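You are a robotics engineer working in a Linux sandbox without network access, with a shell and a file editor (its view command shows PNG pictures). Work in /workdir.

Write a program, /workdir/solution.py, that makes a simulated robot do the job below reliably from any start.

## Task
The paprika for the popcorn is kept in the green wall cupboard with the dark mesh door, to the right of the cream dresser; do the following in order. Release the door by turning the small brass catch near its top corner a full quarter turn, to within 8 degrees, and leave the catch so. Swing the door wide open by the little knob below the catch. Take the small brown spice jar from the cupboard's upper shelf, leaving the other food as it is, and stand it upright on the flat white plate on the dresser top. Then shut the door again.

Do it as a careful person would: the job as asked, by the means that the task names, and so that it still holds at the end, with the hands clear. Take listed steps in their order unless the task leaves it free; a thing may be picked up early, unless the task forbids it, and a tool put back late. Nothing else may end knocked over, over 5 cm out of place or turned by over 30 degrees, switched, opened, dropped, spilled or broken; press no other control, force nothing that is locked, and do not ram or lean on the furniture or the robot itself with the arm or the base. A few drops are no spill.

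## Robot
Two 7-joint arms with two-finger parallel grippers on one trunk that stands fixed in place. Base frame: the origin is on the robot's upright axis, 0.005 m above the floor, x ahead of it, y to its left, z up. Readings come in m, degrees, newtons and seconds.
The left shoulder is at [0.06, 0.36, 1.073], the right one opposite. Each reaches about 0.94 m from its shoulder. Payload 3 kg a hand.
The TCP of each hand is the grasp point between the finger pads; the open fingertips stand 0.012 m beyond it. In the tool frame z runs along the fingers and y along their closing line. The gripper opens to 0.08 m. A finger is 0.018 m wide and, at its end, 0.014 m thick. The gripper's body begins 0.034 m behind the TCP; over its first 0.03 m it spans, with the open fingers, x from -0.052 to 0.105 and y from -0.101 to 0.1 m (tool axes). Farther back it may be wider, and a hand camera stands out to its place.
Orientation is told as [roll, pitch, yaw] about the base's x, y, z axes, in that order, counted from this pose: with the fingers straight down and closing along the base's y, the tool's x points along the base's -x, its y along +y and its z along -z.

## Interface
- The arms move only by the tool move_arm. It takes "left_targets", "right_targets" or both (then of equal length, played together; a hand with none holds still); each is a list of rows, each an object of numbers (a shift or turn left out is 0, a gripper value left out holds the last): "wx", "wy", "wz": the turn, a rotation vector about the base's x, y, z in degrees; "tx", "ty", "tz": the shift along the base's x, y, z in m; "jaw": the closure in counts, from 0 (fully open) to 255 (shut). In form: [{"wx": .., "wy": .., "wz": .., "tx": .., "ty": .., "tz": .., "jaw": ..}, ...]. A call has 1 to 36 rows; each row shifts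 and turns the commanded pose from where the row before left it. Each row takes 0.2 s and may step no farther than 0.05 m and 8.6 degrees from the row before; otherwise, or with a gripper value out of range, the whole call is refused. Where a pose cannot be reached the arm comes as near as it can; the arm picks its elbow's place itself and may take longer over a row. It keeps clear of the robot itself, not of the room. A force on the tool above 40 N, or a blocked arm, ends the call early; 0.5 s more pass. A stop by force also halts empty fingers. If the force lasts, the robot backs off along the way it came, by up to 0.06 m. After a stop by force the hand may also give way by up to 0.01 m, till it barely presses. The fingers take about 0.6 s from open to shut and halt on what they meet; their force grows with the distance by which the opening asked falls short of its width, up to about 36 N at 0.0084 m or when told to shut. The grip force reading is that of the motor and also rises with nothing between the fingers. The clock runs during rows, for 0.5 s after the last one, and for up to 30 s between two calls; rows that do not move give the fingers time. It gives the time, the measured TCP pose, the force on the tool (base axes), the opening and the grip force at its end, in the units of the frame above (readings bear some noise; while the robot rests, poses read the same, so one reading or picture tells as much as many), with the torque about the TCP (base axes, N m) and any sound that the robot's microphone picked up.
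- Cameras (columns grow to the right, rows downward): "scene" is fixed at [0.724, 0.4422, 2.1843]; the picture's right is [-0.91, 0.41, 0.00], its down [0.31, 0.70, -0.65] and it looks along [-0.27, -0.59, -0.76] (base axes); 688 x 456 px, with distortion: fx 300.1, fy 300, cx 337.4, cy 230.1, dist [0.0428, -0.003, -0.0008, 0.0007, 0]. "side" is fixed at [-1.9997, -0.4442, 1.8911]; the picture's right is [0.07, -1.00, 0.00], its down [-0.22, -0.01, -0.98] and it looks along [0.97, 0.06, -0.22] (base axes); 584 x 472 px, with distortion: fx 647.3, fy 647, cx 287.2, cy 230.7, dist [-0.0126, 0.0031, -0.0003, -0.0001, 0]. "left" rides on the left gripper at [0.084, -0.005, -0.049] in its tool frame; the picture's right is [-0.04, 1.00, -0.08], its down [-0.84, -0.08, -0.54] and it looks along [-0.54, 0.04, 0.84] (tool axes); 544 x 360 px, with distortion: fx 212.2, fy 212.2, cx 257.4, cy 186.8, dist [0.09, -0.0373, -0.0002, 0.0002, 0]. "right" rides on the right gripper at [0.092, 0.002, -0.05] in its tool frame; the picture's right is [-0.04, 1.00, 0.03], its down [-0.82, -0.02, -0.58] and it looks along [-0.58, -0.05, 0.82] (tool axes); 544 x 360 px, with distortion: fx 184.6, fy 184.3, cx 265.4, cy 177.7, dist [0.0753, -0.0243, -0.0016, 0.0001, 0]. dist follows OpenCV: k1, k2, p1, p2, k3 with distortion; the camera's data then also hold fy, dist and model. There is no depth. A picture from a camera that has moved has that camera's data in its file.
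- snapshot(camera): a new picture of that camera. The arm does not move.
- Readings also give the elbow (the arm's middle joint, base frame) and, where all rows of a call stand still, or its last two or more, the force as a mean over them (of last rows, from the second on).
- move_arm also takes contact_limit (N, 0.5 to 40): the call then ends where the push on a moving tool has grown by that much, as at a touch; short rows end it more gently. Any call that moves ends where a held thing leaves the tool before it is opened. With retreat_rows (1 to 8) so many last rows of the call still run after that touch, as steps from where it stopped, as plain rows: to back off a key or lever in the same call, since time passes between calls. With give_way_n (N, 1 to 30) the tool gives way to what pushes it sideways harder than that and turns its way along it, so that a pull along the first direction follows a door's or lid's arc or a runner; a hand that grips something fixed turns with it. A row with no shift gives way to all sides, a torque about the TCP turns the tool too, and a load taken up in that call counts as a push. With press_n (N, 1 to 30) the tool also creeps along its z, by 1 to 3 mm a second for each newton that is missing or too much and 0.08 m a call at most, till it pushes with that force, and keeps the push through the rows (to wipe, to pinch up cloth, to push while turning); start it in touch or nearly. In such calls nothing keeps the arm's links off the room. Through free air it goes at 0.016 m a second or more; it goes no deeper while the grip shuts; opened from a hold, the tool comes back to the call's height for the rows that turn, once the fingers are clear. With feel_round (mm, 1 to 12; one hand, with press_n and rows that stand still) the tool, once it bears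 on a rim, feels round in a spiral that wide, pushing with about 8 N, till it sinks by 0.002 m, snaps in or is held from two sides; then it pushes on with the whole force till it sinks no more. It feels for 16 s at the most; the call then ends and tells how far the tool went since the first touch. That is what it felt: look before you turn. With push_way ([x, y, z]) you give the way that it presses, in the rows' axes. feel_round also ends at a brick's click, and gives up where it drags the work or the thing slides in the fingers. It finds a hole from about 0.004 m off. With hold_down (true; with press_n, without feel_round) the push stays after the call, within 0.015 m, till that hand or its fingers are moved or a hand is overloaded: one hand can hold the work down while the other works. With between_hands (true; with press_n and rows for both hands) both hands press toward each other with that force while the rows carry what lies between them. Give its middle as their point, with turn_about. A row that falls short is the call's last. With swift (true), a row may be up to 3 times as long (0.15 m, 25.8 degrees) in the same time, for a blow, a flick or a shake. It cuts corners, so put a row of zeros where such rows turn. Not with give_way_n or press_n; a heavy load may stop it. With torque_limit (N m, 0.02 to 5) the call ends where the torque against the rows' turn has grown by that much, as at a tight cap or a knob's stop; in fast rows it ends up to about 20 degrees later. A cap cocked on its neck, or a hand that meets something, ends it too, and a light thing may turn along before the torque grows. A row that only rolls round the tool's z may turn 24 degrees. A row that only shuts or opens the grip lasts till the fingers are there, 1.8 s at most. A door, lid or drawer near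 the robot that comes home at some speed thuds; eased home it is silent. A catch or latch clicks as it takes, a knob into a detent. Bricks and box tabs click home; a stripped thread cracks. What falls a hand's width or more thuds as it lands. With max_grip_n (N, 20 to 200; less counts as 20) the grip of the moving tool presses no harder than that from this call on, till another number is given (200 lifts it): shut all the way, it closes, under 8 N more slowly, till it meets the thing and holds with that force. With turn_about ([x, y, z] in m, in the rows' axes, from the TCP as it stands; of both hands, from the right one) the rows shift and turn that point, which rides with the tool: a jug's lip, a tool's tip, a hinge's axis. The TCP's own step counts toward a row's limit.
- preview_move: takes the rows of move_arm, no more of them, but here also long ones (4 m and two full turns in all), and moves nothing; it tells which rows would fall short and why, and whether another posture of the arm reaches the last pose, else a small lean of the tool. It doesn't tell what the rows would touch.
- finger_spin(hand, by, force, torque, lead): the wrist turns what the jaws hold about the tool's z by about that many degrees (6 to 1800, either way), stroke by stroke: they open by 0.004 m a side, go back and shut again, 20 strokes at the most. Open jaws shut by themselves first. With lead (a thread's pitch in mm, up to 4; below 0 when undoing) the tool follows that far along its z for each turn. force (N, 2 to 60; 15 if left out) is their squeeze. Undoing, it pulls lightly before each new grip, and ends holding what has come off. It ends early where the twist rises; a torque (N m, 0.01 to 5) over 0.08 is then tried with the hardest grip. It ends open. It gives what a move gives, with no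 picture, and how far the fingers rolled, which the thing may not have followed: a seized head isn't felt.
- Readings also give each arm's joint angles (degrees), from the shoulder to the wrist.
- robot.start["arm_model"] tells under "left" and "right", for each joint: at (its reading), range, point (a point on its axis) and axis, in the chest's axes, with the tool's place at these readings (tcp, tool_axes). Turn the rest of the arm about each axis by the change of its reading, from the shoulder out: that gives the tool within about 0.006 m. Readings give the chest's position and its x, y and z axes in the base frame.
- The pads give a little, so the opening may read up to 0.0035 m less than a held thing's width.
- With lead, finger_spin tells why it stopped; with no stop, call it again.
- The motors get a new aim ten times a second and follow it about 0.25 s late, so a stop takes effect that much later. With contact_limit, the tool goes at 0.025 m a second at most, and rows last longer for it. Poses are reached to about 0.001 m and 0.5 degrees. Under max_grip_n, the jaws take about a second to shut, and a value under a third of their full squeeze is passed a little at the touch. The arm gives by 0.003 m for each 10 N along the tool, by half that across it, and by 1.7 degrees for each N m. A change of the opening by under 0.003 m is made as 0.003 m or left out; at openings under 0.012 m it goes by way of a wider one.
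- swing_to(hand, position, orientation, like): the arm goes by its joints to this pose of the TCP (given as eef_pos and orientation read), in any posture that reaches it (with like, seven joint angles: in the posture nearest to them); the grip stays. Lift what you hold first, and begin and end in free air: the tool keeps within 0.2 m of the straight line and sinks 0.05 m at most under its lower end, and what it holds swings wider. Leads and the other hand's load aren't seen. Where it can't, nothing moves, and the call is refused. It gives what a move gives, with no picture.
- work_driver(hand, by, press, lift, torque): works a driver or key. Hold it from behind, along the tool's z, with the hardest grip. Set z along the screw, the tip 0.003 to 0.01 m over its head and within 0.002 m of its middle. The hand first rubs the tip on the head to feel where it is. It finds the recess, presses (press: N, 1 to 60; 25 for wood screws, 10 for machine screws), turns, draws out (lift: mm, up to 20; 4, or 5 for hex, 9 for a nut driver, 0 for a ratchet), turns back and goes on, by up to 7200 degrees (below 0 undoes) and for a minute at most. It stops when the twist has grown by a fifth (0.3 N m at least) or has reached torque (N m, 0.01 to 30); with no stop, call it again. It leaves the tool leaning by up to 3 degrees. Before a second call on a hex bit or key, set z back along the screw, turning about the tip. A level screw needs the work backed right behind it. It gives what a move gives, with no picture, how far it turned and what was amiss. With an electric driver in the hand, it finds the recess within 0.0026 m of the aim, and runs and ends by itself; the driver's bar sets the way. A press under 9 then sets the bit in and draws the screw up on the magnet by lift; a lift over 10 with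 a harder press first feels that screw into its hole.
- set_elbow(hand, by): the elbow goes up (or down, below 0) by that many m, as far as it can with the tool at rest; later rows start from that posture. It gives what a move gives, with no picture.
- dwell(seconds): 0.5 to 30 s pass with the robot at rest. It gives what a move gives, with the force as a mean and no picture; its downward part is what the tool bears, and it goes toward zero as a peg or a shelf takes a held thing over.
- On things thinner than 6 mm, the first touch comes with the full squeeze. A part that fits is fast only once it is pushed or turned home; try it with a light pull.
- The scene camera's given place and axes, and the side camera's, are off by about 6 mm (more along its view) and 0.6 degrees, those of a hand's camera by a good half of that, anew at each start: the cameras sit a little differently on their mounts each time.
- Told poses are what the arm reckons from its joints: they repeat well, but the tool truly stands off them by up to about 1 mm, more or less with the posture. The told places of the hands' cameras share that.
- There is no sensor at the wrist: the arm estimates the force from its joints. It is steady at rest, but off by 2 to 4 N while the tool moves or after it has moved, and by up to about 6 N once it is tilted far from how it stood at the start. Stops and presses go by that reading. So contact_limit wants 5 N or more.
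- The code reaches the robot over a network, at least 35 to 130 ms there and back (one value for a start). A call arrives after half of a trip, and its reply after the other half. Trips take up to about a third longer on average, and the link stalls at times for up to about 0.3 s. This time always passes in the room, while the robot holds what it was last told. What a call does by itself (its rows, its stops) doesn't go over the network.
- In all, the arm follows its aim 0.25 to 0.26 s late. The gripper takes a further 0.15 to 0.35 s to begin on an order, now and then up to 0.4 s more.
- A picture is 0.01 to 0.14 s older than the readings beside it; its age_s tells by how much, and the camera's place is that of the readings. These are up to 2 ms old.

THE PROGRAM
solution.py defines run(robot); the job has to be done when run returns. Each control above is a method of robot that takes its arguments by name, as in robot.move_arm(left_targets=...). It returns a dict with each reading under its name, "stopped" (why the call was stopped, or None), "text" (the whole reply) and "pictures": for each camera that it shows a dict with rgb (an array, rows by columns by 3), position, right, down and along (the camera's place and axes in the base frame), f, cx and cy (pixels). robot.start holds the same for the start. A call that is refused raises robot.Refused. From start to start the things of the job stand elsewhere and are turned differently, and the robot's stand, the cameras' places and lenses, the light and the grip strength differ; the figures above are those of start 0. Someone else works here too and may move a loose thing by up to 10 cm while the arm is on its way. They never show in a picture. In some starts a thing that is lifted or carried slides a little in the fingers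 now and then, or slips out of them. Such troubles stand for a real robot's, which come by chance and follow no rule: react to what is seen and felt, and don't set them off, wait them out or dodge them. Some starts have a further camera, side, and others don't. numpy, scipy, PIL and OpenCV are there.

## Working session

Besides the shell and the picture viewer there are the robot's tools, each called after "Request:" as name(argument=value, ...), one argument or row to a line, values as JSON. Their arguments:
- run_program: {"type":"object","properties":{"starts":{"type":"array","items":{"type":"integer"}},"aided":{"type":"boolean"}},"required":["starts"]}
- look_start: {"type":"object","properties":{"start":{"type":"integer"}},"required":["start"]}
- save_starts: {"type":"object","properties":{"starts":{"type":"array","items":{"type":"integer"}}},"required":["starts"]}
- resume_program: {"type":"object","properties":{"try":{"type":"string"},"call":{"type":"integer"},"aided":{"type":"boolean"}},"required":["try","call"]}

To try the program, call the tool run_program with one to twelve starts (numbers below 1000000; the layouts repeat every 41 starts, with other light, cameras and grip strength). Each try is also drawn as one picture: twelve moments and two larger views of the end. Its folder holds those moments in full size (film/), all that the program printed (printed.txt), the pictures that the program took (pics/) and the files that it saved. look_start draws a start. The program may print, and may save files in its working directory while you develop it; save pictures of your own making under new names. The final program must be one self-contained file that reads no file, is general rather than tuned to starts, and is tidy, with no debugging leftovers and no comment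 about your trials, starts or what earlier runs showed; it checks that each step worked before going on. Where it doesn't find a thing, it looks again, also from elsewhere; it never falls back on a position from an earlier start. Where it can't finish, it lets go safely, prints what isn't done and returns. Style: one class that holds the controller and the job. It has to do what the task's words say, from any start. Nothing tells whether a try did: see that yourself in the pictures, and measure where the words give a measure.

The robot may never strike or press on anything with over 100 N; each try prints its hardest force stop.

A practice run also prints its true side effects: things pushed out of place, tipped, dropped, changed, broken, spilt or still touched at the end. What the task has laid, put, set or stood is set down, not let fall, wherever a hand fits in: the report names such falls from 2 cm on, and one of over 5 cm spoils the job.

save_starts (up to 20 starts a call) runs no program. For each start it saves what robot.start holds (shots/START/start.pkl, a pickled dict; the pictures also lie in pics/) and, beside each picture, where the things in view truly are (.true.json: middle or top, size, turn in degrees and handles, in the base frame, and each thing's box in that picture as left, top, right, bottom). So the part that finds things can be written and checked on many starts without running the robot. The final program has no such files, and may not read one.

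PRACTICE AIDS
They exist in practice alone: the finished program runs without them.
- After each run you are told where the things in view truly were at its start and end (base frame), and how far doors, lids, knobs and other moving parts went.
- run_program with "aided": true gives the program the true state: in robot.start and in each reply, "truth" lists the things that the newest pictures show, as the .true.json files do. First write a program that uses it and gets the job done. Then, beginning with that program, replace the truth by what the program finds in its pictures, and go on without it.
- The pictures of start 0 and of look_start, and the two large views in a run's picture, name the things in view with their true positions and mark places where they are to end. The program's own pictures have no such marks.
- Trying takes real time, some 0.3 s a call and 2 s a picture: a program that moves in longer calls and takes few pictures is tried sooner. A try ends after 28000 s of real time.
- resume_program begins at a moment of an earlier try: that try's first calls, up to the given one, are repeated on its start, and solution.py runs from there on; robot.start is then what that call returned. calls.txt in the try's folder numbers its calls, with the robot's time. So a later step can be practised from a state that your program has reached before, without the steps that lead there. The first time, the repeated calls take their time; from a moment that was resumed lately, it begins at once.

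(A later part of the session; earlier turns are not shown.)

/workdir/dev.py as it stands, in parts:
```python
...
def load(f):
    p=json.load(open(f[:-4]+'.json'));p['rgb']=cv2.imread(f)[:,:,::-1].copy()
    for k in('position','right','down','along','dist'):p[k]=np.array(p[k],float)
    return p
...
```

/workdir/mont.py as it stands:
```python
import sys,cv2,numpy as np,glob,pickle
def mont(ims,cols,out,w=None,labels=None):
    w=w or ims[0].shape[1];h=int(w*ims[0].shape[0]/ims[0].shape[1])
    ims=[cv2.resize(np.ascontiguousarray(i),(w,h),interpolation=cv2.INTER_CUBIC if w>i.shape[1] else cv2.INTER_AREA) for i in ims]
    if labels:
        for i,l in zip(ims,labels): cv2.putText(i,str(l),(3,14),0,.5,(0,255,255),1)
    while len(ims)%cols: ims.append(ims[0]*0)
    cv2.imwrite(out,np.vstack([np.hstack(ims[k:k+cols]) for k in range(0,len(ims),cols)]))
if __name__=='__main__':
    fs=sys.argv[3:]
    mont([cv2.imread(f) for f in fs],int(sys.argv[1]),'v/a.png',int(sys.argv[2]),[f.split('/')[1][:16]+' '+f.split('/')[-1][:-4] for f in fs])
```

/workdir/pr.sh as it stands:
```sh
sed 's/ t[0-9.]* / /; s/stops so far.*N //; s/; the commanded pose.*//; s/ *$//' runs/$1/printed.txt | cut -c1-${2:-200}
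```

View /workdir/runs/014_start0/film.png

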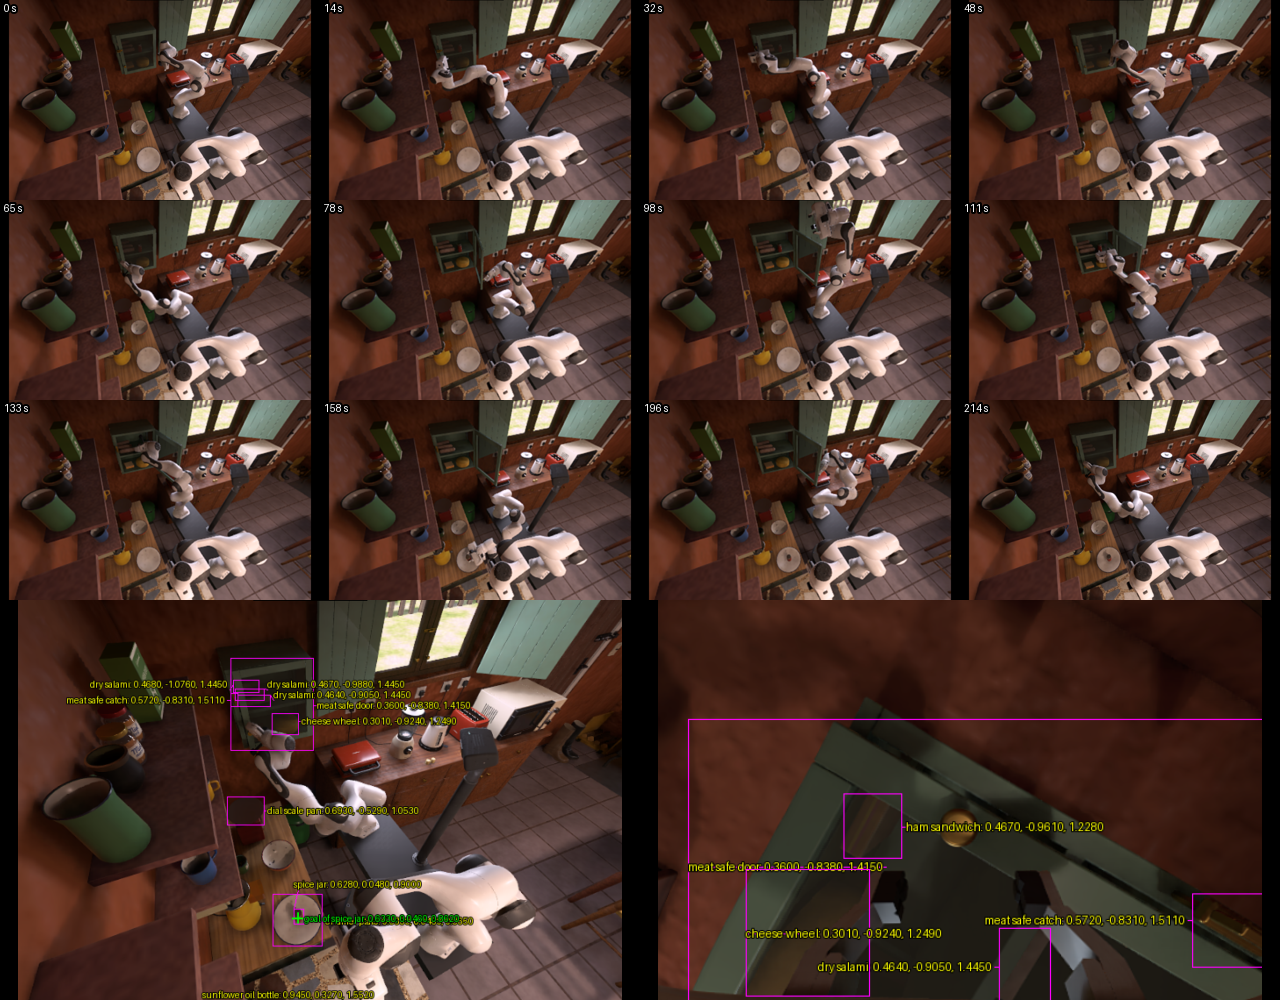

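Request:
run_program(
  starts=[1,3,4,6,7,9,13,19],
  aided=true,
)

```text
start 1: the program ran to its end; ended at 348 s after 123 calls; force stops 0; side effects: spice broken; spice was dropped, not set down; spice jar was let fall 6143 cm into its place; picture: runs/015_start1/film.png
truly, at the start (base frame, m): meat safe catch middle [0.75, -0.761, 1.508], turned to -0.0 degrees (shut 0.0, open 90.0); meat safe door middle [0.557, -0.798, 1.428], turned to 0.0 degrees (shut 0.0, open 105.0); spice jar middle [0.446, -0.844, 1.477], turned -140.0 degrees; enamel plate middle [0.698, 0.116, 0.878], turned 5.0 degrees; cheese wheel middle [0.498, -0.979, 1.261], turned 171.0 degrees; grater crank middle [0.685, 0.497, 0.956], turned to 0.0 degrees (shut 0.0, open 360.0); sandwich press lid middle [0.032, -0.828, 0.951], turned to -0.0 degrees (shut 0.0, open 100.0); left shutter middle [0.089, -0.99, 1.658], turned to 166.0 degrees (shut 0.0, open 170.0); lard pot middle [0.935, 0.564, 1.446], turned -85.0 degrees; lard pot lid middle [0.935, 0.564, 1.461], turned -85.0 degrees
truly, at the end (base frame, m): meat safe catch middle [0.766, -0.759, 1.523], turned to 90.0 degrees (shut 0.0, open 90.0); meat safe door middle [0.557, -0.798, 1.428], turned to -0.0 degrees (shut 0.0, open 105.0); spice jar middle [61.691, 14.766, -59.951], turned -146.0 degrees; enamel plate middle [0.698, 0.116, 0.878], turned 5.0 degrees; dry salami middle [0.661, -0.859, 1.456], turned 158.0 degrees; ham sandwich middle [0.681, -0.904, 1.241]; dry salami middle [0.642, -0.954, 1.456], turned -177.0 degrees; dry salami middle [0.674, -1.03, 1.456], turned -168.0 degrees; cheese wheel middle [0.498, -0.979, 1.261], turned 171.0 degrees; grater crank middle [0.685,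 0.497, 0.956], turned to 0.0 degrees (shut 0.0, open 360.0); dial scale pan middle [0.842, -0.443, 1.066], slid to 0.0 (shut 0.0, open 0.03); lard pot middle [0.935, 0.564, 1.446], turned -85.0 degrees; lard pot lid middle [0.935, 0.564, 1.461], turned -85.0 degrees
truly, parts that move: meat safe catch turns from 0 (shut) to 90 (open) degrees: -0 at the start, -0 to 90 on the way, 90 at the end; meat safe door turns from 0 (shut) to 105 (open) degrees: 0 at the start, 0 to 104.3 on the way, -0 at the end; grater crank turns from 0 (shut) to 360 (open) degrees: 0 at the start, 0 to 0 on the way, 0 at the end; sandwich press lid turns from 0 (shut) to 100 (open) degrees: -0 at the start, -0 to -0 on the way, -0 at the end; left shutter turns from 0 (shut) to 170 (open) degrees: 166 at the start, 166 to 166 on the way, 166 at the end; napkin ring drawer slides from 0 (shut) to 122 (open) mm: 0 at the start, 0 to 0 on the way, 0 at the end; tea ball drawer slides from 0 (shut) to 122 (open) mm: 0 at the start, 0 to 0 on the way, 0 at the end; egg cup drawer slides from 0 (shut) to 122 (open) mm: 0 at the start, 0 to 0 on the way, 0 at the end

start 3: the program ran to its end; ended at 179 s after 75 calls; force stops 0; side effects: none; picture: runs/015_start3/film.png
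truly, at the start (base frame, m): meat safe catch middle [0.7, -0.809, 1.498], turned to -0.0 degrees (shut 0.0, open 90.0); meat safe door middle [0.505, -0.833, 1.418], turned to 0.0 degrees (shut 0.0, open 105.0); spice jar middle [0.467, -1.075, 1.465], turned 104.0 degrees; enamel plate middle [0.665, 0.092, 0.868], turned 180.0 degrees; cheese wheel middle [0.419, -0.96, 1.248], turned 170.0 degrees; grater crank middle [0.721, 0.45, 0.946], turned to 0.0 degrees (shut 0.0, open 360.0); dry salami middle [0.553, -0.914, 1.448], turned -161.0 degrees; sandwich press lid middle [-0.021, -0.828, 0.941], turned to -0.0 degrees (shut 0.0, open 100.0); left shutter middle [0.013, -0.967, 1.648], turned to 158.7 degrees (shut 0.0, open 170.0); lard pot middle [0.974, 0.5, 1.436], turned -89.0 degrees; lard pot lid middle [0.974, 0.5, 1.451], turned -89.0 degrees
truly, at the end (base frame, m): meat safe catch middle [0.716, -0.809, 1.514], turned to 90.0 degrees (shut 0.0, open 90.0); meat safe door middle [0.505, -0.833, 1.418], turned to 0.0 degrees (shut 0.0, open 105.0); spice jar middle [0.467, -1.075, 1.465], turned 104.0 degrees; enamel plate middle [0.665, 0.092, 0.868], turned 180.0 degrees; ham sandwich middle [0.622, -0.947, 1.231]; dry salami middle [0.553, -0.914, 1.448], turned -161.0 degrees; dry salami middle [0.611, -0.986, 1.448], turned -173.0 degrees; cheese wheel middle [0.419, -0.96, 1.248], turned 170.0 degrees; dry salami middle [0.613, -1.069, 1.448], turned -178.0 degrees; grater crank middle [0.721, 0.45, 0.946], turned to 0.0 degrees (shut 0.0, open 360.0); dial scale pan middle [0.813, -0.499, 1.056], slid to 0.0 (shut 0.0, open 0.03); lard pot middle [0.974, 0.5, 1.436], turned -89.0 degrees; lard pot lid middle [0.974, 0.5, 1.451], turned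 -89.0 degrees
truly, parts that move: meat safe catch turns from 0 (shut) to 90 (open) degrees: -0 at the start, -0 to 90 on the way, 90 at the end; meat safe door turns from 0 (shut) to 105 (open) degrees: 0 at the start, 0 to 104.5 on the way, 0 at the end; grater crank turns from 0 (shut) to 360 (open) degrees: 0 at the start, 0 to 0 on the way, 0 at the end; sandwich press lid turns from 0 (shut) to 100 (open) degrees: -0 at the start, -0 to -0 on the way, -0 at the end; left shutter turns from 0 (shut) to 170 (open) degrees: 158.7 at the start, 158.7 to 158.7 on the way, 158.7 at the end; tea ball drawer slides from 0 (shut) to 122 (open) mm: 0 at the start, 0 to 0 on the way, 0 at the end; napkin ring drawer slides from 0 (shut) to 122 (open) mm: 0 at the start, 0 to 0 on the way, 0 at the end; egg cup drawer slides from 0 (shut) to 122 (open) mm: 0 at the start, 0 to 0 on the way, 0 at the end

start 4: the program ran to its end; ended at 223 s after 104 calls; force stops 0; side effects: none; picture: runs/015_start4/film.png
truly, at the start (base frame, m): meat safe catch middle [0.612, -0.878, 1.493], turned to -0.0 degrees (shut 0.0, open 90.0); meat safe door middle [0.415, -0.885, 1.412], turned to 0.0 degrees (shut 0.0, open 105.0); spice jar middle [0.358, -0.961, 1.459], turned 2.0 degrees; enamel plate middle [0.697, -0.003, 0.863], turned -4.0 degrees; cheese wheel middle [0.354, -1.078, 1.245], turned 178.0 degrees; grater crank middle [0.744, 0.374, 0.94], turned to 0.0 degrees (shut 0.0, open 360.0); dry salami middle [0.52, -0.973, 1.441], turned 156.0 degrees; ham sandwich middle [0.521, -1.008, 1.226]; dry salami middle [0.474, -1.046, 1.441], turned 174.0 degrees; lard pot middle [1.001, 0.402, 1.43], turned -94.0 degrees
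truly, at the end (base frame, m): meat safe catch middle [0.627, -0.879, 1.508], turned to 90.0 degrees (shut 0.0, open 90.0); meat safe door middle [0.415, -0.885, 1.412], turned to 0.0 degrees (shut 0.0, open 105.0); spice jar middle [0.697, -0.003, 0.895], turned 92.0 degrees; enamel plate middle [0.697, -0.003, 0.863], turned -4.0 degrees; dry salami middle [0.52, -0.973, 1.441], turned 156.0 degrees; ham sandwich middle [0.521, -1.008, 1.226]; dry salami middle [0.473, -1.046, 1.441], turned 174.0 degrees; cheese wheel middle [0.354, -1.078, 1.245], turned 178.0 degrees; dry salami middle [0.475, -1.143, 1.441], turned 173.0 degrees; grater crank middle [0.744, 0.374, 0.94], turned to 0.0 degrees (shut 0.0, open 360.0); dial scale pan middle [0.752, -0.578, 1.051], slid to 0.0 (shut 0.0, open 0.03); lard pot middle [1.001, 0.402, 1.43], turned -94.0 degrees
truly, parts that move: meat safe catch turns from 0 (shut) to 90 (open) degrees: -0 at the start, -0 to 90 on the way, 90 at the end; meat safe door turns from 0 (shut) to 105 (open) degrees: 0 at the start, 0 to 104.6 on the way, 0 at the end; grater crank turns from 0 (shut) to 360 (open) degrees: 0 at the start, 0 to 0 on the way, 0 at the end; tea ball drawer slides from 0 (shut) to 122 (open) mm: 0 at the start, 0 to 0 on the way, 0 at the end; napkin ring drawer slides from 0 (shut) to 122 (open) mm: 0 at the start, 0 to 0 on the way, 0 at the end; dial scale pan slides from 0 (shut) to 30 (open) mm: 0 at the start, 0 to 0 on the way, 0 at the end; calendar weekday dial turns from 0 (shut) to 270 (open) degrees: 136.8 at the start, 136.8 to 136.8 on the way, 136.8 at the end; calendar month dial turns from 0 (shut) to 308 (open) degrees: 198.7 at the start, 198.7 to 198.7 on the way, 198.7 at the end

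start 6: the program ran to its end; ended at 345 s after 131 calls; force stops 0; side effects: none; picture: runs/015_start6/film.png
truly, at the start (base frame, m): meat safe catch middle [0.574, -0.827, 1.493], turned to -0.0 degrees (shut 0.0, open 90.0); meat safe door middle [0.377, -0.825, 1.412], turned to 0.0 degrees (shut 0.0, open 105.0); spice jar middle [0.215, -0.921, 1.458], turned -137.0 degrees; enamel plate middle [0.695, 0.043, 0.863], turned -6.0 degrees; cheese wheel middle [0.314, -0.947, 1.243], turned 157.0 degrees; dry salami middle [0.417, -0.924, 1.442], turned 176.0 degrees; grater crank middle [0.759, 0.419, 0.94], turned to 0.0 degrees (shut 0.0, open 360.0); ham sandwich middle [0.478, -0.953, 1.226]
truly, at the end (base frame, m): meat safe catch middle [0.589, -0.828, 1.508], turned to 90.0 degrees (shut 0.0, open 90.0); meat safe door middle [0.377, -0.825, 1.412], turned to 0.0 degrees (shut 0.0, open 105.0); spice jar middle [0.696, 0.056, 0.894], turned 15.0 degrees; enamel plate middle [0.695, 0.043, 0.863], turned -6.0 degrees; ham sandwich middle [0.478, -0.953, 1.226]; dry salami middle [0.417, -0.924, 1.442], turned 176.0 degrees; dry salami middle [0.466, -0.999, 1.442], turned -175.0 degrees; cheese wheel middle [0.314, -0.947, 1.243], turned 157.0 degrees; dry salami middle [0.466, -1.085, 1.442], turned -178.0 degrees; tea ball drawer middle [0.887, -0.711, 1.309], slid to 0.0 (shut 0.0, open 0.122); napkin ring drawer middle [0.9, -0.599, 1.309], slid to 0.0 (shut 0.0, open 0.122); dial scale pan middle [0.726, -0.534, 1.051], slid to 0.0 (shut 0.0, open 0.03); grater crank middle [0.759, 0.419, 0.94], turned to 0.0 degrees (shut 0.0, open 360.0)
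truly, parts that move: meat safe catch turns from 0 (shut) to 90 (open) degrees: -0 at the start, -0 to 90 on the way, 90 at the end; meat safe door turns from 0 (shut) to 105 (open) degrees: 0 at the start, 0 to 104.8 on the way, 0 at the end; grater crank turns from 0 (shut) to 360 (open) degrees: 0 at the start, 0 to 0 on the way, 0 at the end; dial scale pan slides from 0 (shut) to 30 (open) mm: 0 at the start, 0 to 0 on the way, 0 at the end; tea ball drawer slides from 0 (shut) to 122 (open) mm: 0 at the start, 0 to 0 on the way, 0 at the end; napkin ring drawer slides from 0 (shut) to 122 (open) mm: 0 at the start, 0 to 0 on the way, 0 at the end; egg cup drawer slides from 0 (shut) to 122 (open) mm: 0 at the start, 0 to 0 on the way, 0 at the end; calendar weekday dial turns from 0 (shut) to 270 (open) degrees: 107.8 at the start, 107.8 to 107.8 on the way, 107.8 at the end

start 7: the program ran to its end; ended at 346 s after 139 calls; force stops 0; side effects: none; picture: runs/015_start7/film.png
truly, at the start (base frame, m): meat safe catch middle [0.728, -0.688, 1.506], turned to -0.0 degrees (shut 0.0, open 90.0); meat safe door middle [0.536, -0.728, 1.425], turned to 0.0 degrees (shut 0.0, open 105.0); spice jar middle [0.466, -0.933, 1.471], turned 157.0 degrees; enamel plate middle [0.663, 0.188, 0.876], turned 6.0 degrees; sandwich press lid middle [0.011, -0.765, 0.949], turned to -0.0 degrees (shut 0.0, open 100.0); grater crank middle [0.645, 0.568, 0.953], turned to 0.0 degrees (shut 0.0, open 360.0); mould drawer middle [0.942, 0.165, 1.322], slid to 0.0 (shut 0.0, open 0.122); enamel mug middle [0.913, 0.133, 1.446], turned -134.0 degrees; left shutter middle [0.047, -0.887, 1.656], turned to 154.4 degrees (shut 0.0, open 170.0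); lard pot middle [0.893, 0.639, 1.443], turned -84.0 degrees
truly, at the end (base frame, m): meat safe catch middle [0.743, -0.686, 1.521], turned to 89.9 degrees (shut 0.0, open 90.0); meat safe door middle [0.536, -0.728, 1.425], turned to 0.0 degrees (shut 0.0, open 105.0); spice jar middle [0.662, 0.196, 0.907], turned -122.0 degrees; enamel plate middle [0.663, 0.188, 0.876], turned 6.0 degrees; dry salami middle [0.631, -0.78, 1.455], turned -170.0 degrees; ham sandwich middle [0.661, -0.832, 1.239]; dry salami middle [0.615, -0.881, 1.455], turned -160.0 degrees; dry salami middle [0.663, -0.947, 1.455], turned -173.0 degrees; cheese wheel middle [0.523, -0.918, 1.257], turned -148.0 degrees; napkin ring drawer middle [0.998, -0.397, 1.322], slid to 0.0 (shut 0.0, open 0.122); dial scale pan middle [0.815, -0.369, 1.064], slid to 0.0 (shut 0.0, open 0.03); grater crank middle [0.645, 0.568, 0.953], turned to 0.0 degrees (shut 0.0, open 360.0); mould drawer middle [0.942, 0.165, 1.322], slid to 0.0 (shut 0.0, open 0.122); enamel mug middle [0.913, 0.133, 1.446], turned -134.0 degrees; lard pot middle [0.893, 0.639, 1.443], turned -84.0 degrees
truly, parts that move: meat safe catch turns from 0 (shut) to 90 (open) degrees: -0 at the start, -0 to 90 on the way, 89.9 at the end; meat safe door turns from 0 (shut) to 105 (open) degrees: 0 at the start, 0 to 104.3 on the way, 0 at the end; sandwich press lid turns from 0 (shut) to 100 (open) degrees: -0 at the start, -0 to -0 on the way, -0 at the end; grater crank turns from 0 (shut) to 360 (open) degrees: 0 at the start, 0 to 0 on the way, 0 at the end; mould drawer slides from 0 (shut) to 122 (open) mm: 0 at the start, 0 to 0 on the way, 0 at the end; left shutter turns from 0 (shut) to 170 (open) degrees: 154.4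 at the start, 154.4 to 154.4 on the way, 154.4 at the end; tea ball drawer slides from 0 (shut) to 122 (open) mm: 0 at the start, 0 to 0 on the way, 0 at the end; napkin ring drawer slides from 0 (shut) to 122 (open) mm: 0 at the start, 0 to 0 on the way, 0 at the end

start 9: the program ran to its end; ended at 193 s after 73 calls; force stops 0; side effects: none; picture: runs/015_start9/film.png
truly, at the start (base frame, m): meat safe catch middle [0.75, -0.701, 1.491], turned to -0.0 degrees (shut 0.0, open 90.0); meat safe door middle [0.558, -0.745, 1.411], turned to 0.0 degrees (shut 0.0, open 105.0); enamel plate middle [0.672, 0.174, 0.861], turned 7.0 degrees; cheese wheel middle [0.477, -0.869, 1.242], turned 150.0 degrees; sandwich press lid middle [0.034, -0.789, 0.934], turned to -0.0 degrees (shut 0.0, open 100.0); grater crank middle [0.649, 0.553, 0.939], turned to 0.0 degrees (shut 0.0, open 360.0); mould drawer middle [0.951, 0.154, 1.307], slid to 0.0 (shut 0.0, open 0.122); lard pot middle [0.896, 0.627, 1.429], turned -83.0 degrees; left shutter middle [0.081, -0.924, 1.641], turned to 158.6 degrees (shut 0.0, open 170.0); enamel mug middle [0.923, 0.122, 1.431], turned -133.0 degrees; lard pot lid middle [0.896, 0.627, 1.444], turned -83.0 degrees; sunflower oil bottle middle [0.931, 0.506, 1.548], turned -83.0 degrees
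truly, at the end (base frame, m): meat safe catch middle [0.766, -0.7, 1.506], turned to 90.0 degrees (shut 0.0, open 90.0); meat safe door middle [0.558, -0.745, 1.411], turned to -0.0 degrees (shut 0.0, open 105.0); enamel plate middle [0.672, 0.174, 0.861], turned 7.0 degrees; ham sandwich middle [0.685, -0.847, 1.224]; dry salami middle [0.621, -0.84, 1.44], turned -168.0 degrees; cheese wheel middle [0.477, -0.869, 1.242], turned 150.0 degrees; tea ball drawer middle [1.029, -0.518, 1.307], slid to 0.0 (shut 0.0, open 0.122); napkin ring drawer middle [1.016, -0.406, 1.307], slid to 0.0 (shut 0.0, open 0.122); dial scale pan middle [0.832, -0.382, 1.049], slid to 0.0 (shut 0.0, open 0.03); grater crank middle [0.649, 0.553, 0.939], turned to 0.0 degrees (shut 0.0, open 360.0); mould drawer middle [0.951, 0.154, 1.307], slid to 0.0 (shut 0.0, open 0.122); lard pot middle [0.896, 0.627, 1.429], turned -83.0 degrees; enamel mug middle [0.923, 0.122, 1.431], turned -133.0 degrees; lard pot lid middle [0.896, 0.627, 1.444], turned -83.0 degrees; sunflower oil bottle middle [0.931, 0.506, 1.548], turned -83.0 degrees
truly, parts that move: meat safe catch turns from 0 (shut) to 90 (open) degrees: -0 at the start, -0 to 90 on the way, 90 at the end; meat safe door turns from 0 (shut) to 105 (open) degrees: 0 at the start, 0 to 104.4 on the way, -0 at the end; sandwich press lid turns from 0 (shut) to 100 (open) degrees: -0 at the start, -0 to -0 on the way, -0 at the end; grater crank turns from 0 (shut) to 360 (open) degrees: 0 at the start, 0 to 0 on the way, 0 at the end; mould drawer slides from 0 (shut) to 122 (open) mm: 0 at the start, 0 to 0 on the way, 0 at the end; left shutter turns from 0 (shut) to 170 (open) degrees: 158.6 at the start, 158.6 to 158.6 on the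 way, 158.6 at the end; piping drawer slides from 0 (shut) to 122 (open) mm: 0 at the start, 0 to 0 on the way, 0 at the end; toothpick drawer slides from 0 (shut) to 122 (open) mm: 0 at the start, 0 to 0 on the way, 0 at the end

start 13: the program ran to its end; ended at 219 s after 76 calls; force stops 0; side effects: none; picture: runs/015_start13/film.png
truly, at the start (base frame, m): meat safe catch middle [0.765, -0.735, 1.507], turned to -0.0 degrees (shut 0.0, open 90.0); meat safe door middle [0.573, -0.777, 1.426], turned to 0.0 degrees (shut 0.0, open 105.0); spice jar middle [0.451, -0.957, 1.476], turned -19.0 degrees; enamel plate middle [0.693, 0.14, 0.877], turned 6.0 degrees; grater crank middle [0.672, 0.52, 0.954], turned to 0.0 degrees (shut 0.0, open 360.0); sandwich press lid middle [0.049, -0.819, 0.95], turned to -0.0 degrees (shut 0.0, open 100.0); lard pot middle [0.92, 0.593, 1.444], turned -84.0 degrees; lard pot lid middle [0.92, 0.593, 1.46], turned -84.0 degrees; left shutter middle [0.066, -0.917, 1.657], turned to 146.9 degrees (shut 0.0, open 170.0)
truly, at the end (base frame, m): meat safe catch middle [0.781, -0.734, 1.522], turned to 90.0 degrees (shut 0.0, open 90.0); meat safe door middle [0.573, -0.777, 1.426], turned to -0.0 degrees (shut 0.0, open 105.0); spice jar middle [0.451, -0.957, 1.476], turned -19.0 degrees; enamel plate middle [0.693, 0.14, 0.877], turned 6.0 degrees; dry salami middle [0.705, -0.848, 1.456], turned 166.0 degrees; ham sandwich middle [0.7, -0.88, 1.24]; dry salami middle [0.682, -0.938, 1.456], turned -174.0 degrees; dry salami middle [0.702, -1.002, 1.456], turned -173.0 degrees; cheese wheel middle [0.492, -0.955, 1.259], turned 174.0 degrees; grater crank middle [0.672, 0.52, 0.954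], turned to 0.0 degrees (shut 0.0, open 360.0); dial scale pan middle [0.849, -0.416, 1.065], slid to 0.0 (shut 0.0, open 0.03); lard pot middle [0.92, 0.593, 1.444], turned -84.0 degrees; lard pot lid middle [0.92, 0.593, 1.46], turned -84.0 degrees
truly, parts that move: meat safe catch turns from 0 (shut) to 90 (open) degrees: -0 at the start, -0 to 90 on the way, 90 at the end; meat safe door turns from 0 (shut) to 105 (open) degrees: 0 at the start, 0 to 104.6 on the way, -0 at the end; grater crank turns from 0 (shut) to 360 (open) degrees: 0 at the start, 0 to 0 on the way, 0 at the end; sandwich press lid turns from 0 (shut) to 100 (open) degrees: -0 at the start, -0 to -0 on the way, -0 at the end; left shutter turns from 0 (shut) to 170 (open) degrees: 146.9 at the start, 146.9 to 146.9 on the way, 146.9 at the end; napkin ring drawer slides from 0 (shut) to 122 (open) mm: 0 at the start, 0 to 0 on the way, 0 at the end; tea ball drawer slides from 0 (shut) to 122 (open) mm: 0 at the start, 0 to 0 on the way, 0 at the end; egg cup drawer slides from 0 (shut) to 122 (open) mm: 0 at the start, 0 to 0 on the way, 0 at the end

start 19: the program ran to its end; ended at 265 s after 94 calls; force stops 0; side effects: none; picture: runs/015_start19/film.png
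truly, at the start (base frame, m): meat safe catch middle [0.648, -0.818, 1.506], turned to -0.0 degrees (shut 0.0, open 90.0); meat safe door middle [0.452, -0.835, 1.426], turned to 0.0 degrees (shut 0.0, open 105.0); spice jar middle [0.295, -0.941, 1.471], turned -180.0 degrees; enamel plate middle [0.651, -0.033, 0.876], turned -4.0 degrees; cheese wheel middle [0.42, -1.011, 1.256], turned -158.0 degrees; dry salami middle [0.505, -0.897, 1.455], turned 168.0 degrees; grater crank middle [0.716, 0.439, 0.954], turned to 0.0 degrees (shut 0.0, open 360.0); ham sandwich middle [0.564, -0.954, 1.239]; lard pot middle [0.971, 0.479, 1.444], turned -91.0 degrees; lard pot lid middle [0.971, 0.479, 1.459], turned -91.0 degrees; sandwich press lid middle [-0.074, -0.809, 0.949], turned to -0.0 degrees (shut 0.0, open 100.0)
truly, at the end (base frame, m): meat safe catch middle [0.663, -0.819, 1.522], turned to 90.0 degrees (shut 0.0, open 90.0); meat safe door middle [0.452, -0.835, 1.426], turned to -0.0 degrees (shut 0.0, open 105.0); spice jar middle [0.287, -1.031, 1.471], turned -176.0 degrees; enamel plate middle [0.651, -0.033, 0.876], turned -4.0 degrees; dry salami middle [0.505, -0.897, 1.455], turned 168.0 degrees; ham sandwich middle [0.564, -0.954, 1.239]; dry salami middle [0.539, -1.009, 1.455], turned 179.0 degrees; cheese wheel middle [0.42, -1.011, 1.256], turned -158.0 degrees; tea ball drawer middle [0.949, -0.674, 1.322], slid to 0.0 (shut 0.0, open 0.122); grater crank middle [0.716, 0.439, 0.954], turned to 0.0 degrees (shut 0.0, open 360.0); napkin ring drawer middle [0.951, -0.562, 1.322], slid to 0.0 (shut 0.0, open 0.122); dial scale pan middle [0.772, -0.512, 1.064], slid to 0.0 (shut 0.0, open 0.03); lard pot middle [0.971, 0.479, 1.444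], turned -91.0 degrees; lard pot lid middle [0.971, 0.479, 1.459], turned -91.0 degrees
truly, parts that move: meat safe catch turns from 0 (shut) to 90 (open) degrees: -0 at the start, -0 to 90 on the way, 90 at the end; meat safe door turns from 0 (shut) to 105 (open) degrees: 0 at the start, 0 to 104.7 on the way, -0 at the end; grater crank turns from 0 (shut) to 360 (open) degrees: 0 at the start, 0 to 0 on the way, 0 at the end; sandwich press lid turns from 0 (shut) to 100 (open) degrees: -0 at the start, -0 to -0 on the way, -0 at the end; dial scale pan slides from 0 (shut) to 30 (open) mm: 0 at the start, 0 to 0 on the way, 0 at the end; tea ball drawer slides from 0 (shut) to 122 (open) mm: 0 at the start, 0 to 0 on the way, 0 at the end; napkin ring drawer slides from 0 (shut) to 122 (open) mm: 0 at the start, 0 to 0 on the way, 0 at the end; egg cup drawer slides from 0 (shut) to 122 (open) mm: 0 at the start, 0 to 0 on the way, 0 at the end
```

```bash
cd /workdir && for s in 1 3 4 6 7 9 13 19; do echo "== $s"; sh pr.sh 015_start$s 260 | grep -E '^(jar|held|way in|ERR|view False)|stopped|heard' | sed 's/q\[.*g0/g0/' | cut -c1-200; done; echo; sh pr.sh 014_start2 260 | grep -E '^(jar|held|way in|ERR|view False)|stopped|heard' | sed 's/q\[.*g0/g0/' | cut -c1-200
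```

```text
== 1
view False
way in 0.02399979070599146 roll -0.019999982268238292 pitch -0.24830581767263707
jar [ 0.0814 -0.0453  0.269 ]
jar [ 0.0814 -0.0453  0.269 ]
jar [ 0.0814 -0.0453  0.269 ]
held [-0.0093  0.0004  0.0034] 0 expect [-0.0105  0.0003  0.0036] 0.0436
  85 move_ [15,10] p[0.4676,-0.7729,1.5124] g0.0336 [90.0, 104.3] heard: crash stopped in row 13 (right hand): the held thing left the tool
ERR the arm can't reach the jar without touching the cupboard
  120 move_ [5] p[0.7301,-0.7533,1.3282] g0.0256 [90.0, 0.0] heard: click
== 3
view False
ERR the arm can't reach the jar without touching the cupboard
  72 move_ [5] p[0.6809,-0.8011,1.3186] g0.0256 [90.0, 0.0] heard: click
== 4
way in 0.023667760457562997 roll -0.019997150537981956 pitch -0.37214241229398376
jar [ 0.1434 -0.0895  0.266 ]
jar [ 0.1434 -0.0895  0.266 ]
jar [ 0.1434 -0.0895  0.266 ]
held [-0.0115  0.0003  0.0078] 0 expect [-0.0119  0.0001  0.0071] 0.0406
held [-0.0154 -0.0007  0.0093] 2 expect [-0.0119  0.0001  0.0071] 0.0406
held [-0.0158 -0.0001  0.0092] 2 expect [-0.0119  0.0001  0.0071] 0.0406
  76 move_ [31,5] p[0.6943,-0.003,0.9138] g0.0406 [90.0, 104.6] stopped in row 16 (right hand): the force on the tool changed by as much as was asked
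held [-0.0155  0.      0.0091] 2 expect [-0.0119  0.0001  0.0071] 0.0406
  101 move_ [5] p[0.5936,-0.8681,1.312] g0.0257 [90.0, 0.0] heard: click
== 6
way in 0.010315374674471935 roll -0.29999705919425634 pitch -0.2749447640975879
jar [ 0.0456 -0.1217  0.265 ]
jar [ 0.0456 -0.1217  0.265 ]
jar [ 0.0456 -0.1217  0.265 ]
held [-0.0081  0.0005  0.0085] 5 expect [-0.0061  0.0092  0.0081] 0.0422
held [-0.0083  0.0004  0.009 ] 5 expect [-0.0061  0.0092  0.0081] 0.0422
held [-0.0087  0.0015  0.0084] 5 expect [-0.0061  0.0092  0.0081] 0.0422
  95 move_ [31,5] p[0.6893,0.0507,0.9061] g0.0422 [90.0, 104.8] stopped in row 22 (right hand): the force on the tool changed by as much as was asked
held [-0.0082  0.0012  0.0082] 5 expect [-0.0061  0.0092  0.0081] 0.0422
  128 move_ [5] p[0.5549,-0.817,1.3125] g0.0255 [90.0, 0.0] heard: click
== 7
view False
way in 0.012258055847754107 roll -0.09999420659332461 pitch -0.40929023533657793
jar [ 0.1056 -0.2058  0.265 ]
jar [ 0.1056 -0.2058  0.265 ]
jar [ 0.1056 -0.2058  0.265 ]
held [-0.0112  0.0013  0.0107] 0 expect [-0.01    0.0059  0.0106] 0.0399
held [-0.0158  0.0004  0.0127] 6 expect [-0.01    0.0059  0.0106] 0.0389
held [-0.0166  0.0004  0.0126] 6 expect [-0.01    0.0059  0.0106] 0.0389
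  105 move_ [31,5] p[0.6571,0.1934,0.9283] g0.0389 [89.9, 104.3] stopped in row 15 (right hand): the force on the tool changed by as much as was asked
held [-0.0161 -0.      0.0115] 6 expect [-0.01    0.0059  0.0106] 0.0389
  136 move_ [5] p[0.7077,-0.6806,1.326] g0.0254 [89.9, 0.0] heard: click
== 9
view False
ERR the arm can't reach the jar without touching the cupboard
  70 move_ [5] p[0.7302,-0.6935,1.3111] g0.0255 [90.0, 0.0] heard: click
== 13
view False
ERR the arm can't reach the jar without touching the cupboard
  73 move_ [5] p[0.7458,-0.7274,1.3269] g0.0254 [90.0, 0.0] heard: click
== 19
way in 0.008747423368944292 roll -0.44892014547704867 pitch -0.36370487014608993
jar [ 0.0409 -0.1174  0.265 ]
jar [ 0.0343 -0.2075  0.265 ]
ERR the arm can't reach the jar without touching the cupboard
  91 move_ [5] p[0.6288,-0.809,1.3257] g0.0254 [90.0, 0.1] heard: click

way in 0.01215811991608232 roll -0.09999706523992208 pitch -0.42024623635302066
jar [ 0.0564 -0.0709  0.268 ]
jar [ 0.0564 -0.0709  0.268 ]
jar [ 0.0564 -0.0709  0.268 ]
held [-0.0003  0.      0.005 ] 1 expect [0.0009 0.005  0.0055] 0.0439
held [-0.0103 -0.0005  0.0028] 10 expect [0.0009 0.005  0.0055] 0.0426
held [-0.0107  0.0001  0.003 ] 10 expect [0.0009 0.005  0.0055] 0.0426
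  97 move_ [31,5] p[0.6143,0.1736,0.9163] g0.0426 [90.0, 104.2] stopped in row 11 (right hand): the force on the tool changed by as much as was asked
held [-0.0111 -0.0007  0.0032] 10 expect [0.0009 0.005  0.0055] 0.0426
  139 move_ [5] p[0.6467,-0.6994,1.3175] g0.0257 [90.0, 0.0] heard: click
```

```bash
cd /workdir && sh pr.sh 015_start1 260 | awk '/way in/{f=1} f' | grep -A22 -m1 '^jar' | tail -16
```

```text
  82 move_ [3,200] p[0.4466,-0.8434,1.4881] q[-2,75,-135,59,36,86,-138] F[-2,2.6,-1.9] T[-0.45,0.41,0.38] g0.0436 [90.0, 104.3]
  83 move_ [1,12] p[0.4468,-0.8434,1.4939] q[-3,74,-134,57,36,86,-138] F[-1.2,2.1,-4.6] T[-0.69,0.57,0.22] g0.0436 [90.0, 104.3]
held [-0.0093  0.0004  0.0034] 0 expect [-0.0105  0.0003  0.0036] 0.0436
  85 move_ [15,10] p[0.4676,-0.7729,1.5124] q[5,79,-139,64,30,84,-137] F[-1.4,3.2,-2.6] T[-0.54,0.56,0.37] g0.0336 [90.0, 104.3] heard: crash stopped in row 13 (right hand): the held thing left the tool
  86 move_ [3,200] p[0.4677,-0.7729,1.5123] q[5,79,-139,64,30,84,-137] F[-1.4,5,-2.6] T[-0.63,0.54,0.48] g0.08 [90.0, 104.3]
  87 move_ [5,10] p[0.4709,-0.7447,1.517] q[8,80,-140,66,28,86,-137] F[-1.3,2.2,-3.3] T[-0.45,0.5,0.31] g0.08 [90.0, 104.3]
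  88 move_ [3,200] p[0.4709,-0.7446,1.517] q[8,80,-140,66,28,86,-137] F[-1.3,2.2,-3.2] T[-0.44,0.5,0.29] g0.08 [90.0, 104.3]
  89 move_ [7] p[0.6434,-0.6918,1.5162] q[20,82,-132,71,31,53,-137] F[-3.5,1.9,-1.8] T[-0.56,0.66,0.23] g0.08 [90.0, 104.3]
view True
  91 move_ [5] p[0.5224,-0.7103,1.5146] q[40,76,-125,106,46,22,-164] F[-1.9,3.4,-2.5] T[-0.69,0.44,-0.12] g0.08 [90.0, 104.3]
view True
ERR the arm can't reach the jar without touching the cupboard
  93 move_ [3,200] p[0.5211,-0.7114,1.515] q[40,75,-125,106,46,22,-165] F[0,3.2,-1.9] T[-0.56,0.46,-0.2] g0.055 [90.0, 104.3]
  94 move_ [24] p[0.7541,-0.2291,1.4755] q[76,31,-96,79,82,54,-142] F[0.7,-0.6,3.7] T[-0.07,0.74,0.14] g0.055 [90.0, 104.3]
  95 move_ [31] p[0.3792,0.1065,1.6914] q[91,2,-55,68,106,74,-115] F[-0.3,2.8,4.0] T[-0.39,0.7,0.12] g0.055 [90.0, 104.3]
  96 move_ [24] p[-0.1951,-0.2548,1.9143] q[119,-17,5,51,92,59,-104] F[-0.6,5.5,-2.2] T[-0.17,0.89,0.49] g0.055 [90.0, 104.3]
```

```bash
cd /workdir && ls runs/015_start1 && cat > sn.py <<'E'
import sys,pickle,glob,numpy as np,cv2
from mont import mont
cols,w=int(sys.argv[1]),int(sys.argv[2]);fs=sum([sorted(glob.glob('runs/'+a)) for a in sys.argv[3:]],[])
mont([(255*(pickle.load(open(f,'rb'))['pic']['rgb'][:,:,::-1]/255.)**.7).astype(np.uint8) for f in fs],cols,'v/a.png',w,[f[5:-4].replace('start','').replace('snap','') for f in fs])
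E
python sn.py 3 480 '015_start1/snap*[SJH].pkl'
```

```text
calls.txt
film
film.png
pics
printed.txt
snap00V.pkl
snap01V.pkl
snap02A.pkl
snap03C.pkl
snap04A.pkl
snap05O.pkl
snap06S.pkl
snap07S.pkl
snap08J.pkl
snap09J.pkl
snap10J.pkl
snap11H.pkl
snap12S.pkl
snap13S.pkl
snap14A.pkl
snap15Z.pkl
solution.py
```

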